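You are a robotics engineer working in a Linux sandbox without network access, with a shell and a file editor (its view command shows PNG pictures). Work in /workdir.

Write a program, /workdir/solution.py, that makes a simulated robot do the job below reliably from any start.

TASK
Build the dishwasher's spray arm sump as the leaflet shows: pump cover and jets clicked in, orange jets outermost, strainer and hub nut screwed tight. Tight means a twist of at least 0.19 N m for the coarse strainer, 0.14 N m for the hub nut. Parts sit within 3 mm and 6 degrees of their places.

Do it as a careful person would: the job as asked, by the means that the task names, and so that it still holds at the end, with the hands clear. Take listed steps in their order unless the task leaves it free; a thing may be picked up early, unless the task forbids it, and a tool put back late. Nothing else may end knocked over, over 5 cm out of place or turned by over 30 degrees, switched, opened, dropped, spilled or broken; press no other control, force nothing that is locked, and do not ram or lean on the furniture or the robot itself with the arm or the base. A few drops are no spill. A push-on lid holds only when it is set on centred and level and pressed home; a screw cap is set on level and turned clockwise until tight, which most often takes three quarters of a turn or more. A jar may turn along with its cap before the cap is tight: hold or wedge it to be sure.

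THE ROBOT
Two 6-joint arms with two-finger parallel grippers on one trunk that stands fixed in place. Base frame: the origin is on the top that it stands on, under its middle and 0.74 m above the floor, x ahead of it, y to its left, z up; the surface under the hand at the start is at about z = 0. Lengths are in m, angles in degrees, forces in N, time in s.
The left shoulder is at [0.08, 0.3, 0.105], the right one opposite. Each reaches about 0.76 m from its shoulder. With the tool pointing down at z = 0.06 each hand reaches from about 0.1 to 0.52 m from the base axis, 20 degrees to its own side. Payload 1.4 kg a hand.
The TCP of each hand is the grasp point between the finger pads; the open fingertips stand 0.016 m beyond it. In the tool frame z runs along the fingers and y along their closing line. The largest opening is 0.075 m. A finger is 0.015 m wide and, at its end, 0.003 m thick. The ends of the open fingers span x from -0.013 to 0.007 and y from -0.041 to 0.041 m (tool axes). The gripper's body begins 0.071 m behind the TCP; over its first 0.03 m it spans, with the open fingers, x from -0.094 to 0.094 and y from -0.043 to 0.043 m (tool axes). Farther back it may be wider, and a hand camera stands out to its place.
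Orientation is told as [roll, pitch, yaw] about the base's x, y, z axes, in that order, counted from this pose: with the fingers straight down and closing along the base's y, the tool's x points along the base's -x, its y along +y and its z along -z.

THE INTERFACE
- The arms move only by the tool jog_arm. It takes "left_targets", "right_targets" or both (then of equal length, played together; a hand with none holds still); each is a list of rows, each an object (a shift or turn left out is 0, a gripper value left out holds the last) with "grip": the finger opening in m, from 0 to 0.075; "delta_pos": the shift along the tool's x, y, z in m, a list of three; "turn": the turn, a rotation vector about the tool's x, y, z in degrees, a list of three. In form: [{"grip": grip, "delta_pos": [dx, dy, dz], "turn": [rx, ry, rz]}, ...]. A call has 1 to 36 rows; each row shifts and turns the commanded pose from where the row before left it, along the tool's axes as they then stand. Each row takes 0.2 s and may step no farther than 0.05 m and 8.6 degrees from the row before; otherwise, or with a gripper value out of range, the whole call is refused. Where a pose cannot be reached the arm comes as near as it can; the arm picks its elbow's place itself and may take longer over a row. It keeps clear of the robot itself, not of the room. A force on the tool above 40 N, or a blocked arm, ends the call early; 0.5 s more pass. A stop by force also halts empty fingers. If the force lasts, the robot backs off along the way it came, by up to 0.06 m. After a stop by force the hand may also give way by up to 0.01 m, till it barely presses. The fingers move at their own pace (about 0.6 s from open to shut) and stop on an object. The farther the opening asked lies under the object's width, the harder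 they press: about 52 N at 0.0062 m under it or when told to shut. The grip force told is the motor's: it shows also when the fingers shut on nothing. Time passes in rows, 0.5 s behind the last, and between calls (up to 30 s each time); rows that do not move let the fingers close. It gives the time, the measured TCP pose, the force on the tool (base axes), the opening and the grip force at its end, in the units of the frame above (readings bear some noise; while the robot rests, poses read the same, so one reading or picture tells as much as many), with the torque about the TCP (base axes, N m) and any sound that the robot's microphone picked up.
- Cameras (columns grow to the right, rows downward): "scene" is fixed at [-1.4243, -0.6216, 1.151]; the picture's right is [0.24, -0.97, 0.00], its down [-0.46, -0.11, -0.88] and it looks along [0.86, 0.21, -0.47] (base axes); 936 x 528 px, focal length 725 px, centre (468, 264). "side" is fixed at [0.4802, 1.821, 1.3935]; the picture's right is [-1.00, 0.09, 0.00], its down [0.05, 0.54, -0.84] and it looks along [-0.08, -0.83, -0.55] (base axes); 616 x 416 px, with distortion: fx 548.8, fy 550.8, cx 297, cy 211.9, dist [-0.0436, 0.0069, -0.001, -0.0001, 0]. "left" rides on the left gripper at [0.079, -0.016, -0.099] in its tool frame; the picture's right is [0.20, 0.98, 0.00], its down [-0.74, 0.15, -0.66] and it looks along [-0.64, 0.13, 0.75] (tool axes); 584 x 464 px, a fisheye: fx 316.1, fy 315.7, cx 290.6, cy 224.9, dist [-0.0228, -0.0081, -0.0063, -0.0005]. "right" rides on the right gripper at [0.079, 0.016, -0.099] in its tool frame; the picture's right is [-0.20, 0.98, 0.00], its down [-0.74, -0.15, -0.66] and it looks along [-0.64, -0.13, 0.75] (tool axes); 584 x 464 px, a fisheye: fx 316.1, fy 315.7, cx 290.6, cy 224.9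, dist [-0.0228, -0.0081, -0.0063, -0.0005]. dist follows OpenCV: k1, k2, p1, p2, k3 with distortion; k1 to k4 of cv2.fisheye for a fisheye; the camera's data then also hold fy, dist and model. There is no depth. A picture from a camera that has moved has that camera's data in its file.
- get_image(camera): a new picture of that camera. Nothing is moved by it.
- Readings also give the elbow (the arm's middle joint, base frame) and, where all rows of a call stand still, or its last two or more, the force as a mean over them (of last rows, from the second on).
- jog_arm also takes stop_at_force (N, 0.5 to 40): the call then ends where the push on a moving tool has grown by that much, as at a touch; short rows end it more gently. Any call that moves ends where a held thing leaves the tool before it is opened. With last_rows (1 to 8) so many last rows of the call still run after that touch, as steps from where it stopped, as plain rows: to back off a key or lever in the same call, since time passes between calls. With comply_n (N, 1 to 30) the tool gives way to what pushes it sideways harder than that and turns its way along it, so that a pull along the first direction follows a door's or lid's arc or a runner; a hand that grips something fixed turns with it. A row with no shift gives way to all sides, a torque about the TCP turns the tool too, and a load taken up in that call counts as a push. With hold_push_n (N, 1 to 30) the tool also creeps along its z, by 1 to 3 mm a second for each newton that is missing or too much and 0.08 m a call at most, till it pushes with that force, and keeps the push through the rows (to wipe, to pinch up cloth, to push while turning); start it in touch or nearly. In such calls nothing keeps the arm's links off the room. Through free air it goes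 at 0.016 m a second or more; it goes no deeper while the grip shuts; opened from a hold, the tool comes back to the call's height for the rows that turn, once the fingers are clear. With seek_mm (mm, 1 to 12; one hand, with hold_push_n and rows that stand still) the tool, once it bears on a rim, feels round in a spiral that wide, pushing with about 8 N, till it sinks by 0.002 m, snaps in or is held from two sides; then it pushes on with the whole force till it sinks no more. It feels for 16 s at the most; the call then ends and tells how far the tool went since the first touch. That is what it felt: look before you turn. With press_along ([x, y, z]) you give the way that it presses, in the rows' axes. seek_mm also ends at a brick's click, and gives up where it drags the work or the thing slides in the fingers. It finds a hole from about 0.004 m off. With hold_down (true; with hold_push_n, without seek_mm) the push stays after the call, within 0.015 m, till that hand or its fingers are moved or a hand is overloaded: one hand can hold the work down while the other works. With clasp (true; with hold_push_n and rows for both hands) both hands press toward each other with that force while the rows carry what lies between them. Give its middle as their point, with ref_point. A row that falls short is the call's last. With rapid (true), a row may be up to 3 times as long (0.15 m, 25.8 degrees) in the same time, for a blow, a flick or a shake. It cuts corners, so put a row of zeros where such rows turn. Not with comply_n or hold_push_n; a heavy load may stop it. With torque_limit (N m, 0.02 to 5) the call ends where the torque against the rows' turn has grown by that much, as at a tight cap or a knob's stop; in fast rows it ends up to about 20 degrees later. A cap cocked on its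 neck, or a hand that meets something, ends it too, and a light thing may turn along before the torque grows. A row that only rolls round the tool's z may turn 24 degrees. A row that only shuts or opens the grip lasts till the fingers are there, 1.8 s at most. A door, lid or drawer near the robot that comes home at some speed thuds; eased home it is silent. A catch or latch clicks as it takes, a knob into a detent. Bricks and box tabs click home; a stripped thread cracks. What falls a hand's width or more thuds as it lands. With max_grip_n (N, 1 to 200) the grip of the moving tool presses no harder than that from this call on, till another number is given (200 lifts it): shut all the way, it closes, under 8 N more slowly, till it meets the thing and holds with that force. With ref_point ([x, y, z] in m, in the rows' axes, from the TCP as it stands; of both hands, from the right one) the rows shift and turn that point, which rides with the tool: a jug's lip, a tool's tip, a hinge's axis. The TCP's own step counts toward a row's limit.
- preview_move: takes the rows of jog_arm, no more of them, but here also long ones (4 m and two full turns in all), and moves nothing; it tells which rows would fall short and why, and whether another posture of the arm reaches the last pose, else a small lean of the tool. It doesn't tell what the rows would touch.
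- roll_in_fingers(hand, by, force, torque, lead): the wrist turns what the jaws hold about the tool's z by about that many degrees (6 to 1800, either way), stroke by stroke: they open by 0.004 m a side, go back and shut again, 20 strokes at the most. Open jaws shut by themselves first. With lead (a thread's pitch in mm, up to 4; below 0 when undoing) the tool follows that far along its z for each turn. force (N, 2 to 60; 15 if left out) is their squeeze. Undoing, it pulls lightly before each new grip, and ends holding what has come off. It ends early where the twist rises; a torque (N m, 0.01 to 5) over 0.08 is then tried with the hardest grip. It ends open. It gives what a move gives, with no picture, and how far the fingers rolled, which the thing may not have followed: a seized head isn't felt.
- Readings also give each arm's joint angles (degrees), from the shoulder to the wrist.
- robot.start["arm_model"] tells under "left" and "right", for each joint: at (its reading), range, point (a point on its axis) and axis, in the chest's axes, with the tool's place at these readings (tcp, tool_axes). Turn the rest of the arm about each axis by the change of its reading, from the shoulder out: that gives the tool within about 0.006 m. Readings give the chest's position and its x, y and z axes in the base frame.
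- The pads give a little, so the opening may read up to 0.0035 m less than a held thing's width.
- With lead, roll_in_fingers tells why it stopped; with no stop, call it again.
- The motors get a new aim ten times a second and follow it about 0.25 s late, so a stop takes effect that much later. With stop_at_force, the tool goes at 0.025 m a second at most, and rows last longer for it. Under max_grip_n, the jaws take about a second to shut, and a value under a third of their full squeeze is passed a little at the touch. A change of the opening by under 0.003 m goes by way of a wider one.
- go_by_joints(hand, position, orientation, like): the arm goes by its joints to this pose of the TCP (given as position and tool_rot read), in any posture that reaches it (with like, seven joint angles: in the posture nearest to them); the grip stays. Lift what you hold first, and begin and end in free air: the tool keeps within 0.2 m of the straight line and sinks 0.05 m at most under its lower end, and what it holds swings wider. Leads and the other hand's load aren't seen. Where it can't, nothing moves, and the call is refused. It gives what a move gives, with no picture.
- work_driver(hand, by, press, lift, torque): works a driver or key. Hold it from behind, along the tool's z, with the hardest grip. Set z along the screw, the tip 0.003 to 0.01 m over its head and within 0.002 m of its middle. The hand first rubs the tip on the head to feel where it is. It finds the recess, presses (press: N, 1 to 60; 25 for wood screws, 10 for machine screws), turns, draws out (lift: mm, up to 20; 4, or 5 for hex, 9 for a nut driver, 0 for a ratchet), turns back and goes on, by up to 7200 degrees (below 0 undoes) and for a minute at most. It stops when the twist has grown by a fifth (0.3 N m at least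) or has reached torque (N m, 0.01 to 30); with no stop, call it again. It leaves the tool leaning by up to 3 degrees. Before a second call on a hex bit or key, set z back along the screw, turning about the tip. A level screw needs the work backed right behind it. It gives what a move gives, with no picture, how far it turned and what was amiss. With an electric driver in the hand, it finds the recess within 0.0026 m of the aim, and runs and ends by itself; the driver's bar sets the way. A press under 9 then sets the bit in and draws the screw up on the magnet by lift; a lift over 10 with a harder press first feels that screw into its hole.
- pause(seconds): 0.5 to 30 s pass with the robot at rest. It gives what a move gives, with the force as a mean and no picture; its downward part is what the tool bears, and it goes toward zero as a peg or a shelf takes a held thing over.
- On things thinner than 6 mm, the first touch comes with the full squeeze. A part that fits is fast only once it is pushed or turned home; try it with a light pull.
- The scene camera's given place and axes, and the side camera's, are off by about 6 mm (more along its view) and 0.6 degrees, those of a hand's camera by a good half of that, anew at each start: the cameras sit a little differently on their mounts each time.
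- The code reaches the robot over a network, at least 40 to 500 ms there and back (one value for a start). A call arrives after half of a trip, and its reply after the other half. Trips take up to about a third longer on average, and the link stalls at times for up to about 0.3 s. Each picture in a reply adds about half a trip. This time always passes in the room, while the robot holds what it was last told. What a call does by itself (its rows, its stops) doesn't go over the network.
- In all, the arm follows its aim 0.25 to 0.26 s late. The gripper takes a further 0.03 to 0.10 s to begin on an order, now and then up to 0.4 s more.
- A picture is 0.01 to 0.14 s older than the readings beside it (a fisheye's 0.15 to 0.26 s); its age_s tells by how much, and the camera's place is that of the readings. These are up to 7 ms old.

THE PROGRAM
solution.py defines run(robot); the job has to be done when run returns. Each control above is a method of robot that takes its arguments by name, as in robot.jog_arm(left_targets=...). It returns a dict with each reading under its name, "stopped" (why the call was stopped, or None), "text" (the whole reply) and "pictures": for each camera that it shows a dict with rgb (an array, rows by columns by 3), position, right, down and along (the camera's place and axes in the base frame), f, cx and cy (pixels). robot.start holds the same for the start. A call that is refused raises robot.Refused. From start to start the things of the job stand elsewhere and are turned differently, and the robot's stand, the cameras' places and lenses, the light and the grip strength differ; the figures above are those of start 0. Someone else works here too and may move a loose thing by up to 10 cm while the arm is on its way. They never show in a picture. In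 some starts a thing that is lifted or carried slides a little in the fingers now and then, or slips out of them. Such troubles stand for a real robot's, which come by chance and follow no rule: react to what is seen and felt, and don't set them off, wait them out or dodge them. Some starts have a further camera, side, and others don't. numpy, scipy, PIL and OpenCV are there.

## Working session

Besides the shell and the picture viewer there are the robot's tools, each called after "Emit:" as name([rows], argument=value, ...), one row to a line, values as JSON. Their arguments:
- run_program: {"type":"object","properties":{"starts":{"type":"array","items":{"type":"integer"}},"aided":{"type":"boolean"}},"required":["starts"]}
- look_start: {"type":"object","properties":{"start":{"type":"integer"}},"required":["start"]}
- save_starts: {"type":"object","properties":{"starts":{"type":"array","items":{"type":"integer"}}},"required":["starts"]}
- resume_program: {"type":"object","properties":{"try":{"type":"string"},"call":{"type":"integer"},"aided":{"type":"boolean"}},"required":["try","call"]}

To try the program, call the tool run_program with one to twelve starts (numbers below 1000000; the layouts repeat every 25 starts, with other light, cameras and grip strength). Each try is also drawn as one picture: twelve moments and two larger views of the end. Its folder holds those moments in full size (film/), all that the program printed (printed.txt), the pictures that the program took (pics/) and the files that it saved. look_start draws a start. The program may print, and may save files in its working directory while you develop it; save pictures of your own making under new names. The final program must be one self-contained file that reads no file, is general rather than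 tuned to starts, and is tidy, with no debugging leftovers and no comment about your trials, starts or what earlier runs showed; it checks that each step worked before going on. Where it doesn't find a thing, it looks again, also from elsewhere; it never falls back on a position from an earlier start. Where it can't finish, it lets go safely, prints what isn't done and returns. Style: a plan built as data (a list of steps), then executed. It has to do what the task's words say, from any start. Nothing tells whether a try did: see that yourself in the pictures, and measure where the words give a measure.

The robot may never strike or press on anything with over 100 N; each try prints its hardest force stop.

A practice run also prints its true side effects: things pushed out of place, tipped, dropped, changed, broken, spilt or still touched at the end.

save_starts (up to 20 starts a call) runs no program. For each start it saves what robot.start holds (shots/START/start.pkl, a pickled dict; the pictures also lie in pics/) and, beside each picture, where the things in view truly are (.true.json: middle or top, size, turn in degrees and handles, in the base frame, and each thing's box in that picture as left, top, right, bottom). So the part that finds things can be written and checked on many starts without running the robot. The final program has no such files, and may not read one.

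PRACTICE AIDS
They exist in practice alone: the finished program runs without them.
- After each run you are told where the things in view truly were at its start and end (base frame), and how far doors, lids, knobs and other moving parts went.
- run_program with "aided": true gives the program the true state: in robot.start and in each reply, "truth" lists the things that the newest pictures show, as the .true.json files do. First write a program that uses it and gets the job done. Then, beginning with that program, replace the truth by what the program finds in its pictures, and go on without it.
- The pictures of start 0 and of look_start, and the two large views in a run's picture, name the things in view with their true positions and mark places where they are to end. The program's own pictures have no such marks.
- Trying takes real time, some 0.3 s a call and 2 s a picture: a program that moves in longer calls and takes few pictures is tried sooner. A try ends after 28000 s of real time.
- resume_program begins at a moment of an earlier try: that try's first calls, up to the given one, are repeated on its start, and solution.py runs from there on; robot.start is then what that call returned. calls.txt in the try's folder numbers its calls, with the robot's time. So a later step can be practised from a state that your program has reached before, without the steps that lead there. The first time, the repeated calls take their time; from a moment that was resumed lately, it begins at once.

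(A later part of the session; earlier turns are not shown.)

Emit:
run_program(starts=[240,243,245,229,235,233,225,228,237,246,248,242], aided=false)

```text
start 240: the program ran to its end; ended at 1336 s after 793 calls; force stops 0; side effects: none; picture: runs/031_start240/film.png
truly, at the start (base frame, m): pump impeller middle [0.209, -0.314, 0.02], turned 148.0 degrees; check valve middle [0.323, -0.5, 0.035], turned -90.0 degrees; steel screen middle [0.373, 0.195, 0.039], turned 0.0 degrees; fine filter middle [0.481, -0.36, 0.049], turned -90.0 degrees; thrust washer middle [0.263, -0.498, 0.028], turned -90.0 degrees; new spray arm middle [0.273, -0.17, 0.026], turned -90.0 degrees; pump cover middle [0.18, -0.376, 0.014], turned -174.0 degrees; coarse strainer middle [0.453, -0.567, 0.031], turned 2.0 degrees; hub nut middle [0.447, -0.49, 0.029], turned 95.0 degrees; drive jet middle [0.265, -0.403, 0.033], turned -90.0 degrees; wash jet middle [0.323, -0.355, 0.033], turned -90.0 degrees; wash jet middle [0.323, -0.451, 0.033], turned -90.0 degrees; wash jet middle [0.265, -0.355, 0.033], turned -90.0 degrees; wash jet middle [0.265, -0.451, 0.033], turned -90.0 degrees; drive jet middle [0.323, -0.403, 0.033], turned -90.0 degrees; steel brush cup middle [0.253, -0.61, 0.043], turned 0.0 degrees
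truly, at the end (base frame, m): steel screen middle [0.43, -0.16, 0.081], turned -90.0 degrees; fine filter middle [0.42, -0.085, 0.057], turned -77.0 degrees; new spray arm middle [0.462, -0.16, 0.124], turned -89.0 degrees; pump cover middle [0.435, -0.227, 0.042], turned 168.0 degrees; coarse strainer middle [0.42, -0.086, 0.079], turned 151.0 degrees; hub nut middle [0.462, -0.16, 0.144], turned -160.0 degrees; drive jet middle [0.459, -0.028, 0.136], turned 30.0 degrees; wash jet middle [0.464, -0.212, 0.135], turned -124.0 degrees; wash jet middle [0.464, -0.252, 0.135], turned -157.0 degrees; wash jet middle [0.46, -0.068, 0.136], turned -47.0 degrees; wash jet middle [0.461, -0.108, 0.135], turned 31.0 degrees; drive jet middle [0.465, -0.292, 0.135], turned 5.0 degrees; small soap bottle middle [0.338, -0.615, 0.059], turned -90.0 degrees; dishwasher sump middle [0.43, -0.16, 0.083], turned -90.0 degrees; steel brush cup middle [0.253, -0.61, 0.043], turned 0.0 degrees; sump board middle [0.373, -0.14, 0.017], turned -90.0 degrees
The sump is built.

start 243: the program ran to its end; ended at 1653 s after 1004 calls; force stops 0; side effects: none; picture: runs/031_start243/film.png
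truly, at the start (base frame, m): pump impeller middle [0.183, -0.508, 0.012], turned 16.0 degrees; check valve middle [0.323, -0.5, 0.035], turned -90.0 degrees; steel screen middle [0.373, 0.195, 0.039], turned 0.0 degrees; fine filter middle [0.481, -0.36, 0.049], turned -90.0 degrees; thrust washer middle [0.263, -0.498, 0.028], turned -90.0 degrees; new spray arm middle [0.196, -0.05, 0.023], turned 136.0 degrees; pump cover middle [0.487, -0.558, 0.014], turned -54.0 degrees; coarse strainer middle [0.478, -0.46, 0.049], turned -90.0 degrees; hub nut middle [0.152, -0.297, 0.011], turned -94.0 degrees; drive jet middle [0.265, -0.403, 0.033], turned -90.0 degrees; wash jet middle [0.323, -0.355, 0.033], turned -90.0 degrees; wash jet middle [0.323, -0.451, 0.033], turned -90.0 degrees; wash jet middle [0.265, -0.355, 0.033], turned -90.0 degrees; wash jet middle [0.265, -0.451, 0.033], turned -90.0 degrees; drive jet middle [0.323, -0.403, 0.033], turned -90.0 degrees; steel brush cup middle [0.253, -0.61, 0.043], turned 0.0 degrees
truly, at the end (base frame, m): steel screen middle [0.427, -0.161, 0.081], turned -90.0 degrees; fine filter middle [0.418, -0.086, 0.057], turned -98.0 degrees; new spray arm middle [0.461, -0.16, 0.124], turned 91.0 degrees; coarse strainer middle [0.419, -0.086, 0.079], turned -21.0 degrees; hub nut middle [0.461, -0.16, 0.144], turned -64.0 degrees; drive jet middle [0.464, -0.292, 0.135], turned 5.0 degrees; wash jet middle [0.459, -0.068, 0.136], turned -78.0 degrees; wash jet middle [0.462, -0.212, 0.135], turned 30.0 degrees; wash jet middle [0.463, -0.252, 0.135], turned -45.0 degrees; wash jet middle [0.46, -0.108, 0.136], turned 79.0 degrees; drive jet middle [0.459, -0.028, 0.136], turned -24.0 degrees; dishwasher sump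 middle [0.429, -0.16, 0.083], turned -90.0 degrees; small soap bottle middle [0.338, -0.615, 0.059], turned -90.0 degrees; steel brush cup middle [0.253, -0.61, 0.043], turned 0.0 degrees; sump board middle [0.372, -0.14, 0.017], turned -90.0 degrees; dish towel middle [0.512, 0.315, 0.02], its own corners [[0.379, 0.371, 0.003], [0.47, 0.332, 0.001], [0.645, 0.288, 0.002], [0.507, 0.222, 0.0]], 22% lying open
screw the hub nut: the hub nut cannot be taken hold of where it lies
screw the hub nut: the fingers do not get round the hub nut
The sump is built.

start 245: the program ran to its end; ended at 1415 s after 887 calls; force stops 0; side effects: none; picture: runs/031_start245/film.png
truly, at the start (base frame, m): pump impeller middle [0.202, -0.533, 0.012], turned 78.0 degrees; check valve middle [0.323, -0.5, 0.035], turned -90.0 degrees; steel screen middle [0.373, 0.195, 0.039], turned 0.0 degrees; fine filter middle [0.481, -0.36, 0.049], turned -90.0 degrees; thrust washer middle [0.263, -0.498, 0.028], turned -90.0 degrees; new spray arm middle [0.25, -0.184, 0.026], turned 106.0 degrees; pump cover middle [0.408, -0.41, 0.032], turned 174.0 degrees; coarse strainer middle [0.432, -0.596, 0.027], turned -2.0 degrees; hub nut middle [0.18, -0.41, 0.011], turned -131.0 degrees; drive jet middle [0.265, -0.403, 0.033], turned -90.0 degrees; wash jet middle [0.323, -0.355, 0.033], turned -90.0 degrees; wash jet middle [0.323, -0.451, 0.033], turned -90.0 degrees; wash jet middle [0.265, -0.355, 0.033], turned -90.0 degrees; wash jet middle [0.265, -0.451, 0.033], turned -90.0 degrees; drive jet middle [0.323, -0.403, 0.033], turned -90.0 degrees; steel brush cup middle [0.253, -0.61, 0.043], turned 0.0 degrees
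truly, at the end (base frame, m): check valve middle [0.39, -0.164, 0.045], turned 120.0 degrees; steel screen middle [0.428, -0.161, 0.081], turned -90.0 degrees; fine filter middle [0.419, -0.087, 0.057], turned -75.0 degrees; thrust washer middle [0.463, -0.161, 0.114], turned -60.0 degrees; new spray arm middle [0.463, -0.161, 0.124], turned 91.0 degrees; pump cover middle [0.435, -0.228, 0.043], turned 171.0 degrees; coarse strainer middle [0.42, -0.086, 0.079], turned 75.0 degrees; hub nut middle [0.462, -0.161, 0.144], turned 164.0 degrees; drive jet middle [0.46, -0.029, 0.136], turned 41.0 degrees; wash jet middle [0.462, -0.109, 0.136], turned -1.0 degrees; wash jet middle [0.465, -0.253, 0.135], turned -97.0 degrees; wash jet middle [0.461, -0.069, 0.136], turned 1.0 degrees; wash jet middle [0.464, -0.213, 0.135], turned 29.0 degrees; drive jet middle [0.465, -0.293, 0.135], turned 3.0 degrees; dishwasher sump middle [0.43, -0.16, 0.083], turned -90.0 degrees; small soap bottle middle [0.338, -0.615, 0.059], turned -90.0 degrees
The sump is built.

start 229: the program ran to its end; ended at 1534 s after 958 calls; force stops 0; side effects: none; picture: runs/031_start229/film.png
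truly, at the start (base frame, m): pump impeller middle [0.207, -0.422, 0.02], turned 83.0 degrees; check valve middle [0.323, -0.5, 0.035], turned -90.0 degrees; steel screen middle [0.373, 0.195, 0.039], turned 0.0 degrees; fine filter middle [0.481, -0.36, 0.049], turned -90.0 degrees; thrust washer middle [0.263, -0.498, 0.028], turned -90.0 degrees; new spray arm middle [0.239, -0.124, 0.026], turned 57.0 degrees; pump cover middle [0.391, -0.345, 0.032], turned -90.0 degrees; coarse strainer middle [0.497, -0.6, 0.027], turned -175.0 degrees; hub nut middle [0.444, -0.439, 0.029], turned -137.0 degrees; drive jet middle [0.265, -0.403, 0.033], turned -90.0 degrees; wash jet middle [0.323, -0.355, 0.033], turned -90.0 degrees; wash jet middle [0.323, -0.451, 0.033], turned -90.0 degrees; wash jet middle [0.265, -0.355, 0.033], turned -90.0 degrees; wash jet middle [0.265, -0.451, 0.033], turned -90.0 degrees; drive jet middle [0.323, -0.403, 0.033], turned -90.0 degrees; steel brush cup middle [0.253, -0.61, 0.043], turned 0.0 degrees
truly, at the end (base frame, m): steel screen middle [0.428, -0.159, 0.081], turned -90.0 degrees; fine filter middle [0.419, -0.084, 0.057], turned -96.0 degrees; new spray arm middle [0.462, -0.16, 0.124], turned 91.0 degrees; coarse strainer middle [0.419, -0.085, 0.079], turned -34.0 degrees; hub nut middle [0.461, -0.159, 0.144], turned -63.0 degrees; wash jet middle [0.464, -0.252, 0.135], turned 3.0 degrees; wash jet middle [0.463, -0.212, 0.135], turned -3.0 degrees; drive jet middle [0.465, -0.292, 0.135], turned 2.0 degrees; small soap bottle middle [0.338, -0.615, 0.059], turned -90.0 degrees; dishwasher sump middle [0.429, -0.159, 0.083], turned -90.0 degrees; steel brush cup middle [0.253, -0.61, 0.043], turned 0.0 degrees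; sump board middle [0.372, -0.14, 0.017], turned -90.0 degrees; dish towel middle [0.512, 0.315, 0.021], its own corners [[0.38, 0.371, 0.002], [0.47, 0.332, 0.001], [0.645, 0.288, 0.002], [0.507, 0.222, 0.0]], 22% lying open; bamboo caddy middle [0.64, -0.565, 0.02], turned 0.0 degrees; spray arm sump leaflet middle [0.653, -0.112, 0.133], turned -90.0 degrees
insert the thrust washer: the thrust washer cannot be set in as it is held
The sump is built.

start 235: the program ran to its end; ended at 1537 s after 773 calls; force stops 0; side effects: none; picture: runs/031_start235/film.png
truly, at the start (base frame, m): pump impeller middle [0.398, -0.425, 0.03], turned -90.0 degrees; check valve middle [0.323, -0.5, 0.035], turned -90.0 degrees; steel screen middle [0.373, 0.195, 0.039], turned 0.0 degrees; fine filter middle [0.481, -0.36, 0.049], turned -90.0 degrees; thrust washer middle [0.263, -0.498, 0.028], turned -90.0 degrees; new spray arm middle [0.179, -0.157, 0.008], turned 94.0 degrees; pump cover middle [0.382, -0.497, 0.032], turned -173.0 degrees; coarse strainer middle [0.491, -0.589, 0.026], turned -164.0 degrees; hub nut middle [0.198, -0.412, 0.011], turned 15.0 degrees; drive jet middle [0.265, -0.403, 0.033], turned -90.0 degrees; wash jet middle [0.323, -0.355, 0.033], turned -90.0 degrees; wash jet middle [0.323, -0.451, 0.033], turned -90.0 degrees; wash jet middle [0.265, -0.355, 0.033], turned -90.0 degrees; wash jet middle [0.265, -0.451, 0.033], turned -90.0 degrees; drive jet middle [0.323, -0.403, 0.033], turned -90.0 degrees; steel brush cup middle [0.253, -0.61, 0.043], turned 0.0 degrees
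truly, at the end (base frame, m): pump impeller middle [0.435, -0.228, 0.038], turned -93.0 degrees; check valve middle [0.391, -0.162, 0.045], turned -34.0 degrees; steel screen middle [0.431, -0.159, 0.081], turned -90.0 degrees; fine filter middle [0.421, -0.086, 0.057], turned -77.0 degrees; thrust washer middle [0.463, -0.161, 0.114], turned -63.0 degrees; new spray arm middle [0.463, -0.159, 0.124], turned -90.0 degrees; pump cover middle [0.435, -0.228, 0.042], turned 140.0 degrees; coarse strainer middle [0.421, -0.086, 0.079], turned -30.0 degrees; hub nut middle [0.463, -0.16, 0.144], turned 48.0 degrees; drive jet middle [0.463, -0.291, 0.135], turned -2.0 degrees; wash jet middle [0.463, -0.067, 0.135], turned 49.0 degrees; wash jet middle [0.463, -0.211, 0.135], turned -29.0 degrees; wash jet middle [0.463, -0.251, 0.135], turned 20.0 degrees; wash jet middle [0.463, -0.107, 0.135], turned -2.0 degrees; drive jet middle [0.463, -0.027, 0.136], turned 28.0 degrees; dishwasher sump middle [0.431, -0.16, 0.083], turned -90.0 degrees
The sump is built.

start 233: the program ran to its end; ended at 1576 s after 865 calls; force stops 0; side effects: none; picture: runs/031_start233/film.png
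truly, at the start (base frame, m): pump impeller middle [0.482, -0.562, 0.012], turned 46.0 degrees; check valve middle [0.323, -0.5, 0.035], turned -90.0 degrees; steel screen middle [0.373, 0.195, 0.039], turned 0.0 degrees; fine filter middle [0.481, -0.36, 0.049], turned -90.0 degrees; thrust washer middle [0.263, -0.498, 0.028], turned -90.0 degrees; new spray arm middle [0.186, -0.142, 0.019], turned 104.0 degrees; pump cover middle [0.403, -0.38, 0.032], turned -98.0 degrees; coarse strainer middle [0.383, -0.513, 0.049], turned -21.0 degrees; hub nut middle [0.201, -0.412, 0.011], turned 59.0 degrees; drive jet middle [0.265, -0.403, 0.033], turned -90.0 degrees; wash jet middle [0.323, -0.355, 0.033], turned -90.0 degrees; wash jet middle [0.323, -0.451, 0.033], turned -90.0 degrees; wash jet middle [0.265, -0.355, 0.033], turned -90.0 degrees; wash jet middle [0.265, -0.451, 0.033], turned -90.0 degrees; drive jet middle [0.323, -0.403, 0.033], turned -90.0 degrees; steel brush cup middle [0.253, -0.61, 0.043], turned 0.0 degrees
truly, at the end (base frame, m): pump impeller middle [0.435, -0.228, 0.038], turned 142.0 degrees; steel screen middle [0.431, -0.159, 0.081], turned -90.0 degrees; fine filter middle [0.42, -0.085, 0.057], turned -91.0 degrees; new spray arm middle [0.462, -0.16, 0.124], turned 90.0 degrees; pump cover middle [0.435, -0.228, 0.043], turned -68.0 degrees; coarse strainer middle [0.42, -0.086, 0.079], turned 76.0 degrees; hub nut middle [0.462, -0.16, 0.144], turned 84.0 degrees; drive jet middle [0.463, -0.028, 0.136], turned -28.0 degrees; wash jet middle [0.462, -0.252, 0.135], turned -2.0 degrees; wash jet middle [0.462, -0.212, 0.135], turned -156.0 degrees; wash jet middle [0.463, -0.068, 0.136], turned 17.0 degrees; wash jet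 middle [0.463, -0.108, 0.136], turned 15.0 degrees; drive jet middle [0.462, -0.292, 0.135], turned -27.0 degrees; dishwasher sump middle [0.43, -0.16, 0.083], turned -90.0 degrees; small soap bottle middle [0.338, -0.615, 0.059], turned -90.0 degrees; sump board middle [0.373, -0.14, 0.017], turned -90.0 degrees
insert the impeller: the impeller is not where it was
The sump is built.

start 225: the program ran to its end; ended at 1547 s after 834 calls; force stops 0; side effects: none; picture: runs/031_start225/film.png
truly, at the start (base frame, m): pump impeller middle [0.449, -0.573, 0.012], turned -71.0 degrees; check valve middle [0.323, -0.5, 0.035], turned -90.0 degrees; steel screen middle [0.373, 0.195, 0.039], turned 0.0 degrees; fine filter middle [0.481, -0.36, 0.049], turned -90.0 degrees; thrust washer middle [0.263, -0.498, 0.028], turned -90.0 degrees; new spray arm middle [0.178, -0.159, 0.008], turned 92.0 degrees; pump cover middle [0.391, -0.345, 0.032], turned -90.0 degrees; coarse strainer middle [0.452, -0.438, 0.049], turned 76.0 degrees; hub nut middle [0.282, -0.263, 0.029], turned 88.0 degrees; drive jet middle [0.265, -0.403, 0.033], turned -90.0 degrees; wash jet middle [0.323, -0.355, 0.033], turned -90.0 degrees; wash jet middle [0.323, -0.451, 0.033], turned -90.0 degrees; wash jet middle [0.265, -0.355, 0.033], turned -90.0 degrees; wash jet middle [0.265, -0.451, 0.033], turned -90.0 degrees; drive jet middle [0.323, -0.403, 0.033], turned -90.0 degrees; steel brush cup middle [0.253, -0.61, 0.043], turned 0.0 degrees
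truly, at the end (base frame, m): steel screen middle [0.43, -0.161, 0.081], turned -90.0 degrees; fine filter middle [0.42, -0.087, 0.057], turned -69.0 degrees; new spray arm middle [0.463, -0.162, 0.124], turned 90.0 degrees; pump cover middle [0.435, -0.229, 0.043], turned -97.0 degrees; coarse strainer middle [0.421, -0.086, 0.079], turned 57.0 degrees; hub nut middle [0.463, -0.161, 0.144], turned -157.0 degrees; drive jet middle [0.463, -0.03, 0.136], turned -22.0 degrees; wash jet middle [0.463, -0.254, 0.135], turned 2.0 degrees; wash jet middle [0.463, -0.11, 0.136], turned -48.0 degrees; wash jet middle [0.463, -0.07, 0.136], turned -33.0 degrees; wash jet middle [0.463, -0.214, 0.135], turned 5.0 degrees; drive jet middle [0.463, -0.294, 0.135], turned 2.0 degrees; small soap bottle middle [0.338, -0.615, 0.059], turned -90.0 degrees; dishwasher sump middle [0.431, -0.161, 0.083], turned -90.0 degrees; steel brush cup middle [0.253, -0.61, 0.043], turned 0.0 degrees; sump board middle [0.373, -0.14, 0.017], turned -90.0 degrees
The sump is built.

start 228: the program ran to its end; ended at 1288 s after 759 calls; force stops 0; side effects: none; picture: runs/031_start228/film.png
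truly, at the start (base frame, m): pump impeller middle [0.179, -0.459, 0.012], turned -124.0 degrees; check valve middle [0.323, -0.5, 0.035], turned -90.0 degrees; steel screen middle [0.373, 0.195, 0.039], turned 0.0 degrees; fine filter middle [0.481, -0.36, 0.049], turned -90.0 degrees; thrust washer middle [0.263, -0.498, 0.028], turned -90.0 degrees; new spray arm middle [0.216, -0.111, 0.025], turned -125.0 degrees; pump cover middle [0.401, -0.398, 0.032], turned -175.0 degrees; coarse strainer middle [0.189, -0.328, 0.031], turned -159.0 degrees; hub nut middle [0.445, -0.503, 0.029], turned -153.0 degrees; drive jet middle [0.265, -0.403, 0.033], turned -90.0 degrees; wash jet middle [0.323, -0.355, 0.033], turned -90.0 degrees; wash jet middle [0.323, -0.451, 0.033], turned -90.0 degrees; wash jet middle [0.265, -0.355, 0.033], turned -90.0 degrees; wash jet middle [0.265, -0.451, 0.033], turned -90.0 degrees; drive jet middle [0.323, -0.403, 0.033], turned -90.0 degrees; steel brush cup middle [0.253, -0.61, 0.043], turned 0.0 degrees
truly, at the end (base frame, m): pump impeller middle [0.435, -0.228, 0.038], turned -97.0 degrees; check valve middle [0.39, -0.162, 0.045], turned 122.0 degrees; steel screen middle [0.43, -0.161, 0.081], turned -90.0 degrees; fine filter middle [0.42, -0.085, 0.057], turned -74.0 degrees; thrust washer middle [0.463, -0.16, 0.114], turned -40.0 degrees; new spray arm middle [0.463, -0.16, 0.124], turned -90.0 degrees; pump cover middle [0.435, -0.228, 0.043], turned -157.0 degrees; coarse strainer middle [0.42, -0.086, 0.079], turned 60.0 degrees; hub nut middle [0.462, -0.16, 0.144], turned -44.0 degrees; drive jet middle [0.462, -0.028, 0.136], turned -42.0 degrees; wash jet middle [0.462, -0.068, 0.136], turned -127.0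 degrees; wash jet middle [0.463, -0.108, 0.136], turned 29.0 degrees; wash jet middle [0.464, -0.252, 0.135], turned 6.0 degrees; wash jet middle [0.463, -0.212, 0.135], turned 20.0 degrees; drive jet middle [0.464, -0.292, 0.135], turned 6.0 degrees; small soap bottle middle [0.338, -0.615, 0.059], turned -90.0 degrees
The sump is built.

start 237: the program ran to its end; ended at 1395 s after 813 calls; force stops 0; side effects: none; picture: runs/031_start237/film.png
truly, at the start (base frame, m): pump impeller middle [0.382, -0.551, 0.012], turned -2.0 degrees; check valve middle [0.323, -0.5, 0.035], turned -90.0 degrees; steel screen middle [0.373, 0.195, 0.039], turned 0.0 degrees; fine filter middle [0.481, -0.36, 0.049], turned -90.0 degrees; thrust washer middle [0.263, -0.498, 0.028], turned -90.0 degrees; new spray arm middle [0.176, -0.18, 0.008], turned 84.0 degrees; pump cover middle [0.272, -0.195, 0.032], turned -90.0 degrees; coarse strainer middle [0.262, -0.284, 0.049], turned -163.0 degrees; hub nut middle [0.201, -0.447, 0.011], turned 42.0 degrees; drive jet middle [0.265, -0.403, 0.033], turned -90.0 degrees; wash jet middle [0.323, -0.355, 0.033], turned -90.0 degrees; wash jet middle [0.323, -0.451, 0.033], turned -90.0 degrees; wash jet middle [0.265, -0.355, 0.033], turned -90.0 degrees; wash jet middle [0.265, -0.451, 0.033], turned -90.0 degrees; drive jet middle [0.323, -0.403, 0.033], turned -90.0 degrees; steel brush cup middle [0.253, -0.61, 0.043], turned 0.0 degrees
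truly, at the end (base frame, m): steel screen middle [0.43, -0.161, 0.081], turned -91.0 degrees; fine filter middle [0.42, -0.087, 0.058], turned -60.0 degrees; new spray arm middle [0.463, -0.16, 0.125], turned -90.0 degrees; pump cover middle [0.435, -0.228, 0.043], turned 120.0 degrees; coarse strainer middle [0.421, -0.086, 0.079], turned -28.0 degrees; hub nut middle [0.463, -0.16, 0.144], turned 70.0 degrees; drive jet middle [0.464, -0.292, 0.135], turned -44.0 degrees; wash jet middle [0.463, -0.068, 0.136], turned -48.0 degrees; wash jet middle [0.464, -0.212, 0.136], turned 48.0 degrees; wash jet middle [0.464, -0.252, 0.135], turned -11.0 degrees; wash jet middle [0.463, -0.108, 0.136], turned -8.0 degrees; drive jet middle [0.463, -0.028, 0.136], turned -25.0 degrees; small soap bottle middle [0.338, -0.615, 0.059], turned -90.0 degrees; dishwasher sump middle [0.431, -0.16, 0.083], turned -90.0 degrees; steel brush cup middle [0.253, -0.61, 0.043], turned 0.0 degrees; sump board middle [0.373, -0.14, 0.018], turned -90.0 degrees
insert the spray arm: the spray arm cannot be set in as it is held
The sump is built.

start 246: the program ran to its end; ended at 1385 s after 717 calls; force stops 0; side effects: none; picture: runs/031_start246/film.png
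truly, at the start (base frame, m): pump impeller middle [0.295, -0.3, 0.03], turned 103.0 degrees; check valve middle [0.323, -0.5, 0.035], turned -90.0 degrees; steel screen middle [0.373, 0.195, 0.039], turned 0.0 degrees; fine filter middle [0.481, -0.36, 0.049], turned -90.0 degrees; thrust washer middle [0.263, -0.498, 0.028], turned -90.0 degrees; new spray arm middle [0.17, -0.226, 0.008], turned -101.0 degrees; pump cover middle [0.3, -0.088, 0.032], turned 101.0 degrees; coarse strainer middle [0.478, -0.46, 0.049], turned -90.0 degrees; hub nut middle [0.269, -0.206, 0.029], turned -91.0 degrees; drive jet middle [0.265, -0.403, 0.033], turned -90.0 degrees; wash jet middle [0.323, -0.355, 0.033], turned -90.0 degrees; wash jet middle [0.323, -0.451, 0.033], turned -90.0 degrees; wash jet middle [0.265, -0.355, 0.033], turned -90.0 degrees; wash jet middle [0.265, -0.451, 0.033], turned -90.0 degrees; drive jet middle [0.323, -0.403, 0.033], turned -90.0 degrees; steel brush cup middle [0.253, -0.61, 0.043], turned 0.0 degrees
truly, at the end (base frame, m): check valve middle [0.39, -0.163, 0.045], turned 120.0 degrees; steel screen middle [0.43, -0.159, 0.081], turned -90.0 degrees; fine filter middle [0.42, -0.085, 0.058], turned -78.0 degrees; thrust washer middle [0.463, -0.16, 0.115], turned -98.0 degrees; new spray arm middle [0.463, -0.16, 0.125], turned -91.0 degrees; pump cover middle [0.435, -0.227, 0.043], turned -142.0 degrees; coarse strainer middle [0.42, -0.086, 0.08], turned -14.0 degrees; hub nut middle [0.462, -0.16, 0.144], turned 12.0 degrees; drive jet middle [0.465, -0.028, 0.136], turned -112.0 degrees; wash jet middle [0.462, -0.212, 0.136], turned -111.0 degrees; wash jet middle [0.464, -0.108, 0.136], turned -137.0 degrees; wash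 jet middle [0.464, -0.068, 0.136], turned -18.0 degrees; wash jet middle [0.461, -0.252, 0.136], turned 42.0 degrees; drive jet middle [0.46, -0.292, 0.136], turned -1.0 degrees; dishwasher sump middle [0.43, -0.16, 0.083], turned -90.0 degrees; small soap bottle middle [0.338, -0.615, 0.059], turned -90.0 degrees
The sump is built.

start 248: the program ran to its end; ended at 1271 s after 809 calls; force stops 0; side effects: none; picture: runs/031_start248/film.png
truly, at the start (base frame, m): pump impeller middle [0.179, -0.474, 0.012], turned -124.0 degrees; check valve middle [0.323, -0.5, 0.035], turned -90.0 degrees; steel screen middle [0.373, 0.195, 0.039], turned 0.0 degrees; fine filter middle [0.481, -0.36, 0.049], turned -90.0 degrees; thrust washer middle [0.263, -0.498, 0.028], turned -90.0 degrees; new spray arm middle [0.217, -0.182, 0.025], turned 118.0 degrees; pump cover middle [0.38, -0.5, 0.032], turned -12.0 degrees; coarse strainer middle [0.478, -0.46, 0.049], turned -90.0 degrees; hub nut middle [0.165, -0.385, 0.011], turned -22.0 degrees; drive jet middle [0.265, -0.403, 0.033], turned -90.0 degrees; wash jet middle [0.323, -0.355, 0.033], turned -90.0 degrees; wash jet middle [0.323, -0.451, 0.033], turned -90.0 degrees; wash jet middle [0.265, -0.355, 0.033], turned -90.0 degrees; wash jet middle [0.265, -0.451, 0.033], turned -90.0 degrees; drive jet middle [0.323, -0.403, 0.033], turned -90.0 degrees; steel brush cup middle [0.253, -0.61, 0.043], turned 0.0 degrees
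truly, at the end (base frame, m): pump impeller middle [0.435, -0.228, 0.038], turned -106.0 degrees; steel screen middle [0.431, -0.159, 0.081], turned -90.0 degrees; fine filter middle [0.421, -0.086, 0.057], turned -63.0 degrees; new spray arm middle [0.463, -0.159, 0.124], turned -92.0 degrees; pump cover middle [0.436, -0.228, 0.043], turned -57.0 degrees; coarse strainer middle [0.422, -0.086, 0.079], turned -15.0 degrees; hub nut middle [0.463, -0.16, 0.144], turned -21.0 degrees; drive jet middle [0.459, -0.291, 0.135], turned -15.0 degrees; wash jet middle [0.466, -0.068, 0.136], turned 9.0 degrees; wash jet middle [0.462, -0.211, 0.135], turned -29.0 degrees; wash jet middle [0.461, -0.251, 0.135], turned -40.0 degrees; wash jet middle [0.465, -0.108, 0.136], turned -1.0 degrees; drive jet middle [0.467, -0.028, 0.136], turned -14.0 degrees; dishwasher sump middle [0.431, -0.16, 0.083], turned -91.0 degrees; small soap bottle middle [0.338, -0.615, 0.059], turned -90.0 degrees; sump board middle [0.373, -0.14, 0.017], turned -90.0 degrees
The sump is built.

start 242: the program ran to its end; ended at 1404 s after 799 calls; force stops 0; side effects: none; picture: runs/031_start242/film.png
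truly, at the start (base frame, m): pump impeller middle [0.427, -0.579, 0.012], turned -70.0 degrees; check valve middle [0.323, -0.5, 0.035], turned -90.0 degrees; steel screen middle [0.373, 0.195, 0.039], turned 0.0 degrees; fine filter middle [0.481, -0.36, 0.049], turned -90.0 degrees; thrust washer middle [0.263, -0.498, 0.028], turned -90.0 degrees; new spray arm middle [0.273, -0.17, 0.026], turned -90.0 degrees; pump cover middle [0.17, -0.213, 0.014], turned -11.0 degrees; coarse strainer middle [0.424, -0.46, 0.049], turned -100.0 degrees; hub nut middle [0.197, -0.495, 0.016], turned 67.0 degrees; drive jet middle [0.265, -0.403, 0.033], turned -90.0 degrees; wash jet middle [0.323, -0.355, 0.033], turned -90.0 degrees; wash jet middle [0.323, -0.451, 0.033], turned -90.0 degrees; wash jet middle [0.265, -0.355, 0.033], turned -90.0 degrees; wash jet middle [0.265, -0.451, 0.033], turned -90.0 degrees; drive jet middle [0.323, -0.403, 0.033], turned -90.0 degrees; steel brush cup middle [0.253, -0.61, 0.043], turned 0.0 degrees
truly, at the end (base frame, m): steel screen middle [0.43, -0.161, 0.081], turned -90.0 degrees; fine filter middle [0.421, -0.085, 0.058], turned -158.0 degrees; new spray arm middle [0.463, -0.16, 0.125], turned -90.0 degrees; coarse strainer middle [0.421, -0.086, 0.08], turned -120.0 degrees; hub nut middle [0.463, -0.16, 0.144], turned -21.0 degrees; wash jet middle [0.463, -0.108, 0.136], turned -94.0 degrees; wash jet middle [0.463, -0.252, 0.136], turned 5.0 degrees; wash jet middle [0.463, -0.212, 0.136], turned 47.0 degrees; drive jet middle [0.463, -0.292, 0.135], turned -2.0 degrees; small soap bottle middle [0.338, -0.615, 0.059], turned -90.0 degrees; dishwasher sump middle [0.431, -0.16, 0.083], turned -90.0 degrees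; steel brush cup middle [0.253, -0.61, 0.043], turned 0.0 degrees; sump board middle [0.373, -0.14, 0.018], turned -90.0 degrees; dish towel middle [0.511, 0.315, 0.021], its own corners [[0.38, 0.371, 0.003], [0.47, 0.332, 0.001], [0.645, 0.288, 0.002], [0.507, 0.222, 0.0]], 22% lying open; spray arm sump leaflet middle [0.643, -0.125, 0.133], turned -90.0 degrees; bamboo caddy middle [0.64, -0.565, 0.02], turned 0.0 degrees
The sump is built.
```

```bash
cd /workdir; ls runs/031_start229 runs/031_start229/film; head -c 1200 runs/031_start229/calls.txt; echo; for d in runs/031_*; do echo "$d: $(cat $d/printed.txt | tr '\n' '|' | cut -c1-300)"; done; grep -il "leant\|thud\|crack\|slid\|slip" runs/031_*/*.txt
```

```text
runs/031_start229:
calls.txt
film
film.png
pics
printed.txt
solution.py

runs/031_start229/film:
00_0s.png
01_62s.png
02_121s.png
03_168s.png
04_235s.png
05_366s.png
06_516s.png
07_784s.png
08_925s.png
09_1083s.png
10_1341s.png
11_1534s.png
1 3.2 s jog_arm
2 8.1 s jog_arm
3 8.2 s get_image
4 10.2 s jog_arm
5 10.2 s get_image
6 12.1 s jog_arm
7 12.2 s get_image
8 13.9 s jog_arm
9 14.0 s get_image
10 17.0 s jog_arm
11 17.0 s get_image
12 18.8 s jog_arm
13 18.9 s get_image
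14 20.6 s jog_arm
15 20.7 s get_image
16 22.4 s jog_arm
17 22.5 s get_image
18 24.2 s jog_arm
19 24.3 s get_image
20 50.4 s jog_arm
21 52.0 s jog_arm
22 52.0 s get_image
23 54.3 s jog_arm
24 54.4 s get_image
25 56.4 s jog_arm
26 56.4 s get_image
27 58.3 s jog_arm
28 60.3 s jog_arm
29 61.7 s jog_arm
30 61.8 s get_image
31 69.2 s jog_arm
32 69.2 s get_image
33 71.0 s jog_arm
34 73.0 s jog_arm
35 73.1 s get_image
36 74.6 s jog_arm
37 75.8 s jog_arm
38 77.0 s jog_arm
39 77.1 s get_image
40 78.8 s jog_arm
41 80.0 s jog_arm
42 81.0 s jog_arm
43 82.6 s jog_arm
44 84.8 s jog_arm
45 85.7 s jog_arm
46 85.8 s get_image
47 87.1 s jog_arm
48 87.9 s jog_arm
49 89.7 s jog_arm
50 89.8 s get_image
51 95.5 s jog_arm
52 95.6 s get_image
53 97.8 s jog_arm
54 97.9 s get_image
55 99.8 s jog_arm
56 99.8 s get_image
57 101.5 s jog_arm
58 102.7 s jog_arm
59 104.5 s jog_arm
60 105.9 s jog_arm
61 105.9 s get_image
62 114.1 s jog_arm
63 116.9 s jog_arm
64 117.0 s get_image
65 118
runs/031_start225: The sump is built.|
runs/031_start228: The sump is built.|
runs/031_start229: insert the thrust washer: the thrust washer cannot be set in as it is held|The sump is built.|
runs/031_start233: insert the impeller: the impeller is not where it was|The sump is built.|
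runs/031_start235: The sump is built.|
runs/031_start237: insert the spray arm: the spray arm cannot be set in as it is held|The sump is built.|
runs/031_start240: The sump is built.|
runs/031_start242: The sump is built.|
runs/031_start243: screw the hub nut: the hub nut cannot be taken hold of where it lies|screw the hub nut: the fingers do not get round the hub nut|The sump is built.|
runs/031_start245: The sump is built.|
runs/031_start246: The sump is built.|
runs/031_start248: The sump is built.|
```

View /workdir/runs/031_start229/film.png

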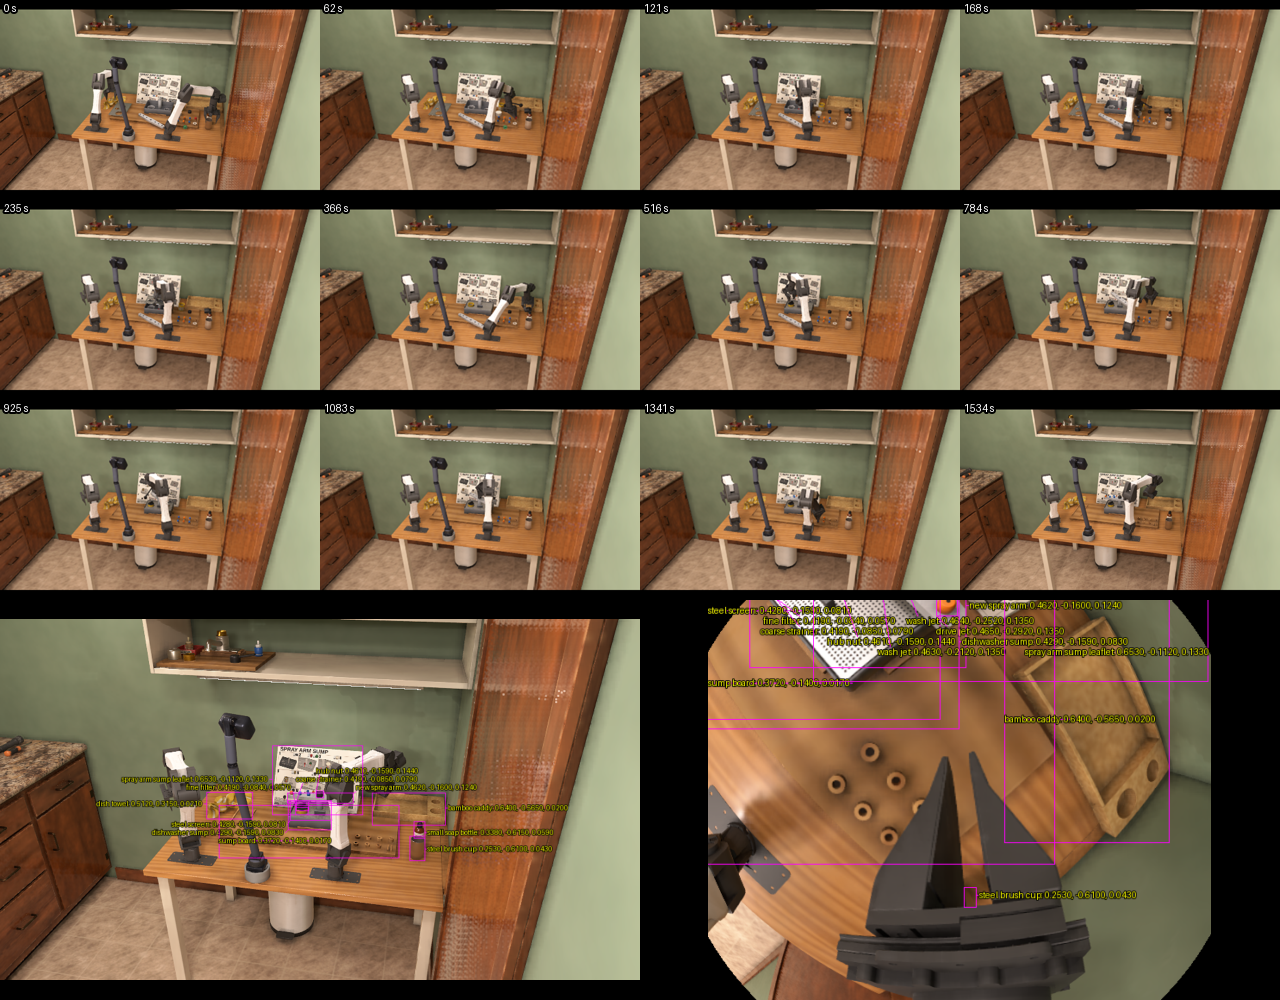

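View /workdir/runs/031_start242/film.png

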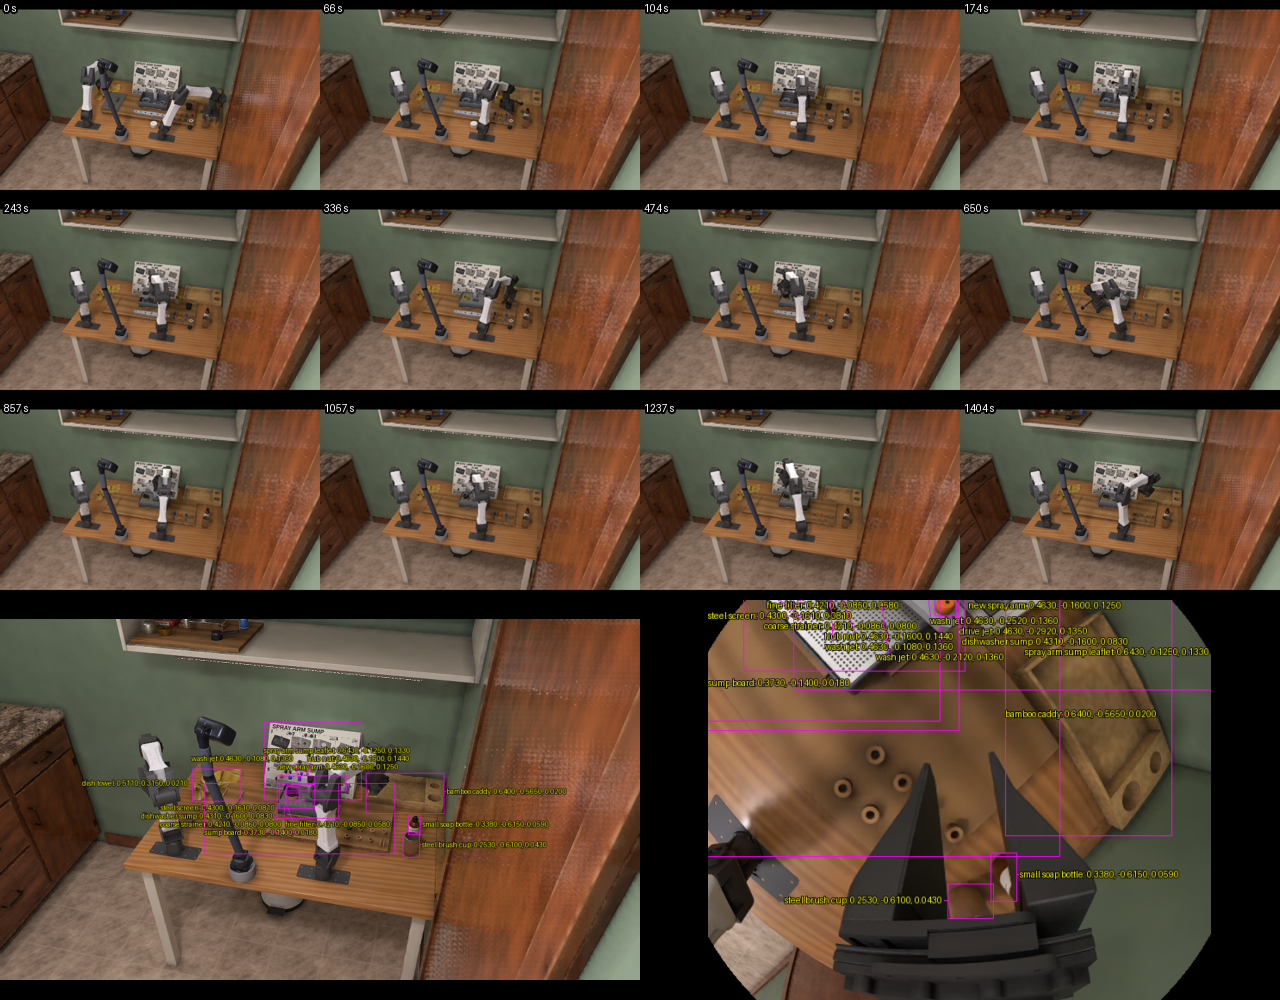

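```bash
cd /workdir; cat > /tmp/lastp.py <<'EOF'
import glob,cv2,numpy as np
ims=[]
for d in sorted(glob.glob('/workdir/runs/031_*')):
    p=sorted(glob.glob(d+'/pics/*_right.png'),key=lambda s:int(s.split('/')[-1].split('_')[0]))[-1]
    im=cv2.imread(p); im=(255*(im/255.)**.8).astype(np.uint8)[0:300,60:524]
    cv2.putText(im,d[-3:]+' '+p.split('/')[-1][:4],(8,290),0,.6,(0,255,255),2); ims.append(im)
cv2.imwrite('/tmp/last.png',np.vstack([np.hstack(ims[i:i+3]) for i in range(0,12,3)]))
ims=[]
for s in (229,242):
    d='/workdir/runs/031_start%d'%s
    p=sorted(glob.glob(d+'/pics/*_right.png'),key=lambda s:int(s.split('/')[-1].split('_')[0]))[-1]
    im=cv2.imread(p)[20:260,110:510]; ims.append(cv2.resize(im,None,fx=3,fy=3,interpolation=cv2.INTER_CUBIC))
cv2.imwrite('/tmp/last2.png',np.vstack(ims))
EOF
dev/py /tmp/lastp.py
```

```text
(no output)
```

View /tmp/last.png

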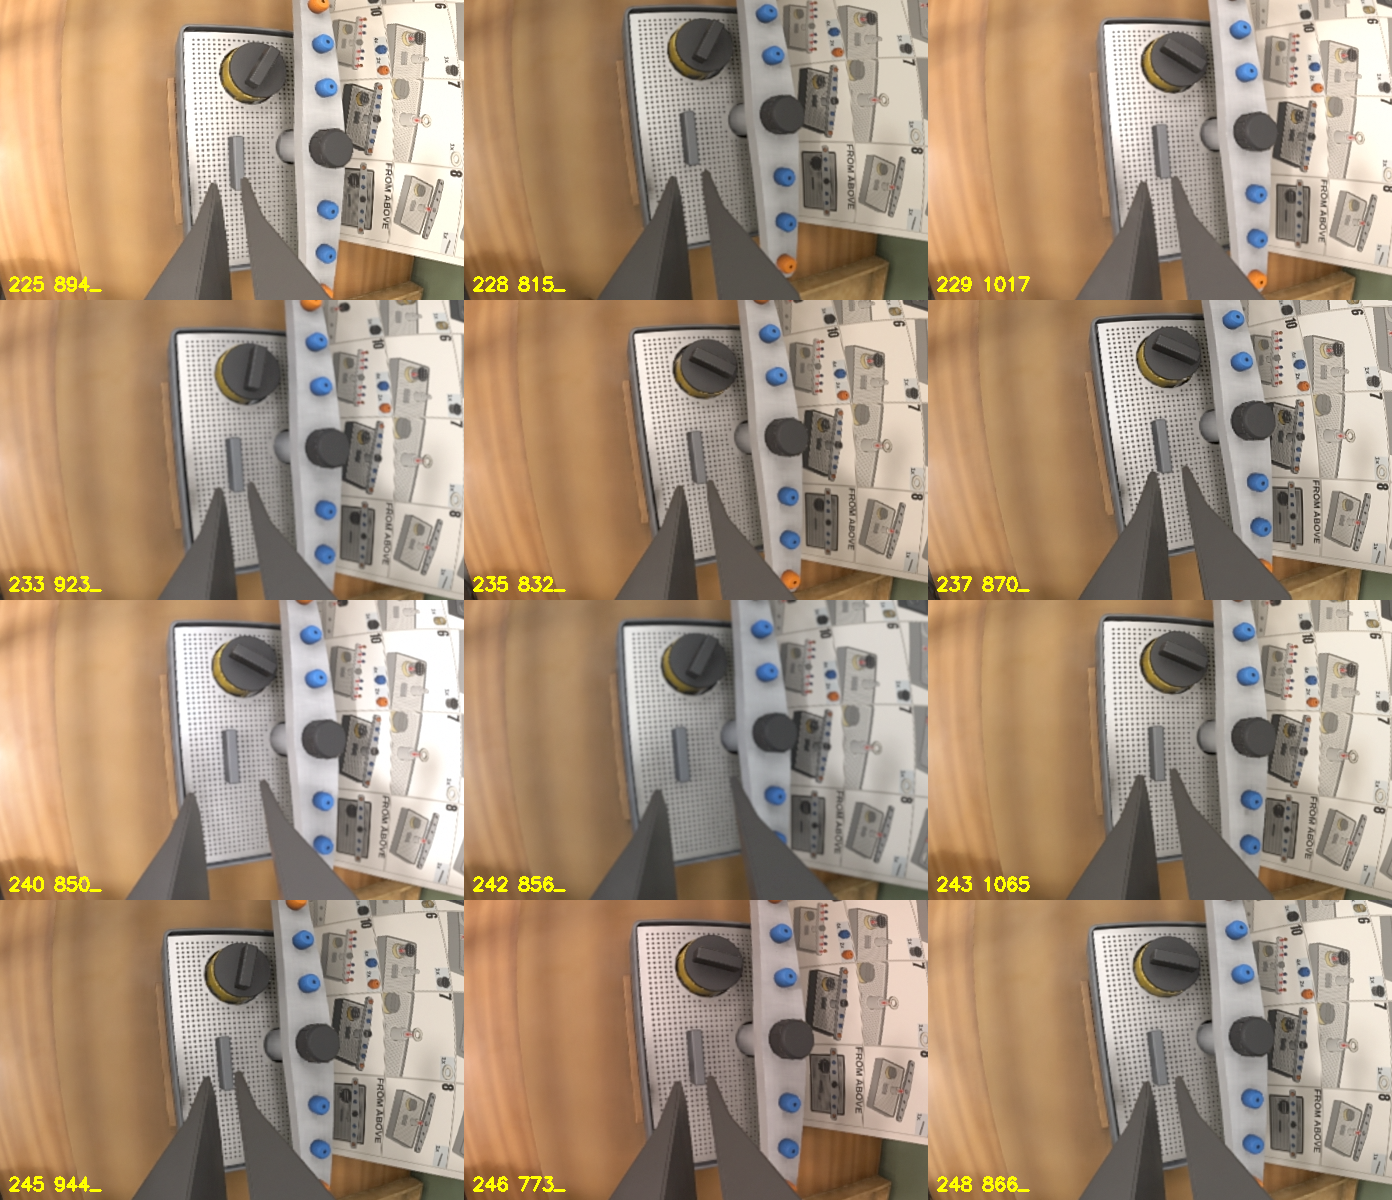

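View /tmp/last2.png

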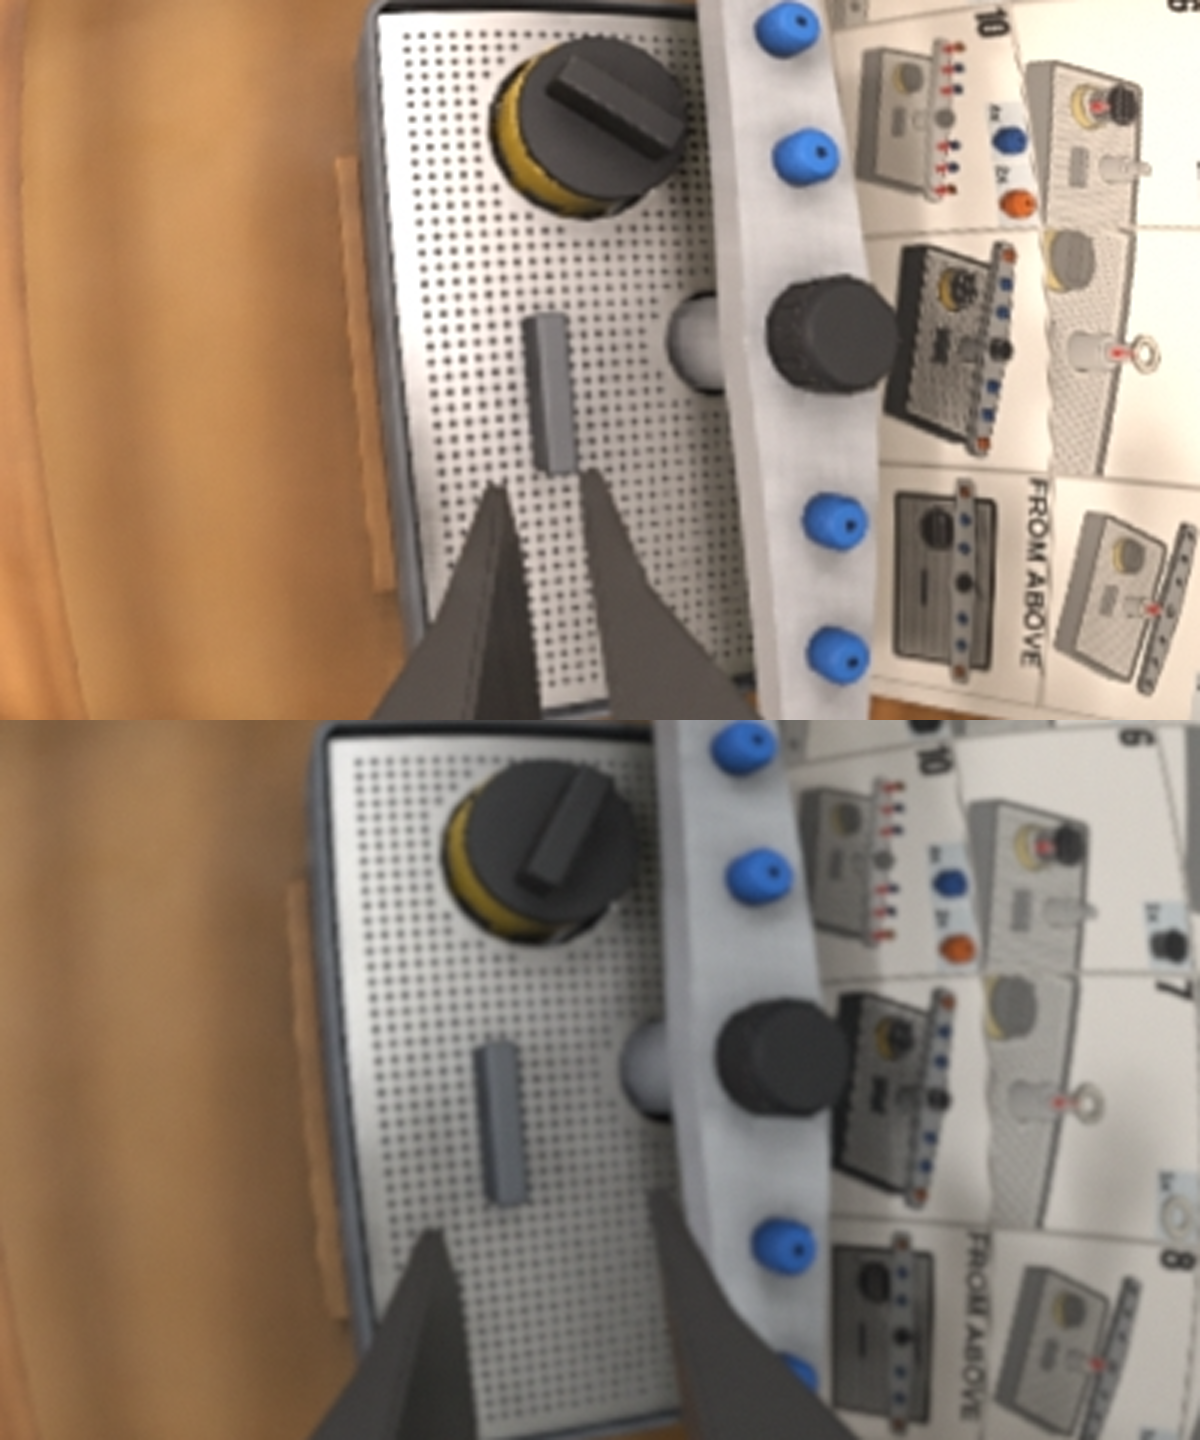

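```bash
cd /workdir; cat > /tmp/lastq.py <<'EOF'
import glob,cv2,numpy as np
ims=[]
for s in (229,242):
    d='/workdir/runs/031_start%d'%s
    im=cv2.imread(sorted(glob.glob(d+'/film/*.png'))[-1]); print(im.shape); h,w=im.shape[:2]
    c=im[int(h*.38):int(h*.66),int(w*.38):int(w*.62)]
    ims.append(cv2.resize(c,(1100,720),interpolation=cv2.INTER_CUBIC))
cv2.imwrite('/tmp/last2.png',np.vstack(ims))
EOF
dev/py /tmp/lastq.py; tail -n 3 runs/031_start229/calls.txt runs/031_start242/calls.txt
```

```text
(400, 640, 3)
(400, 640, 3)
==> runs/031_start229/calls.txt <==
956 1530.1 s jog_arm
957 1530.2 s get_image
958 1533.6 s jog_arm

==> runs/031_start242/calls.txt <==
797 1400.7 s jog_arm
798 1400.8 s get_image
799 1404.3 s jog_arm
```

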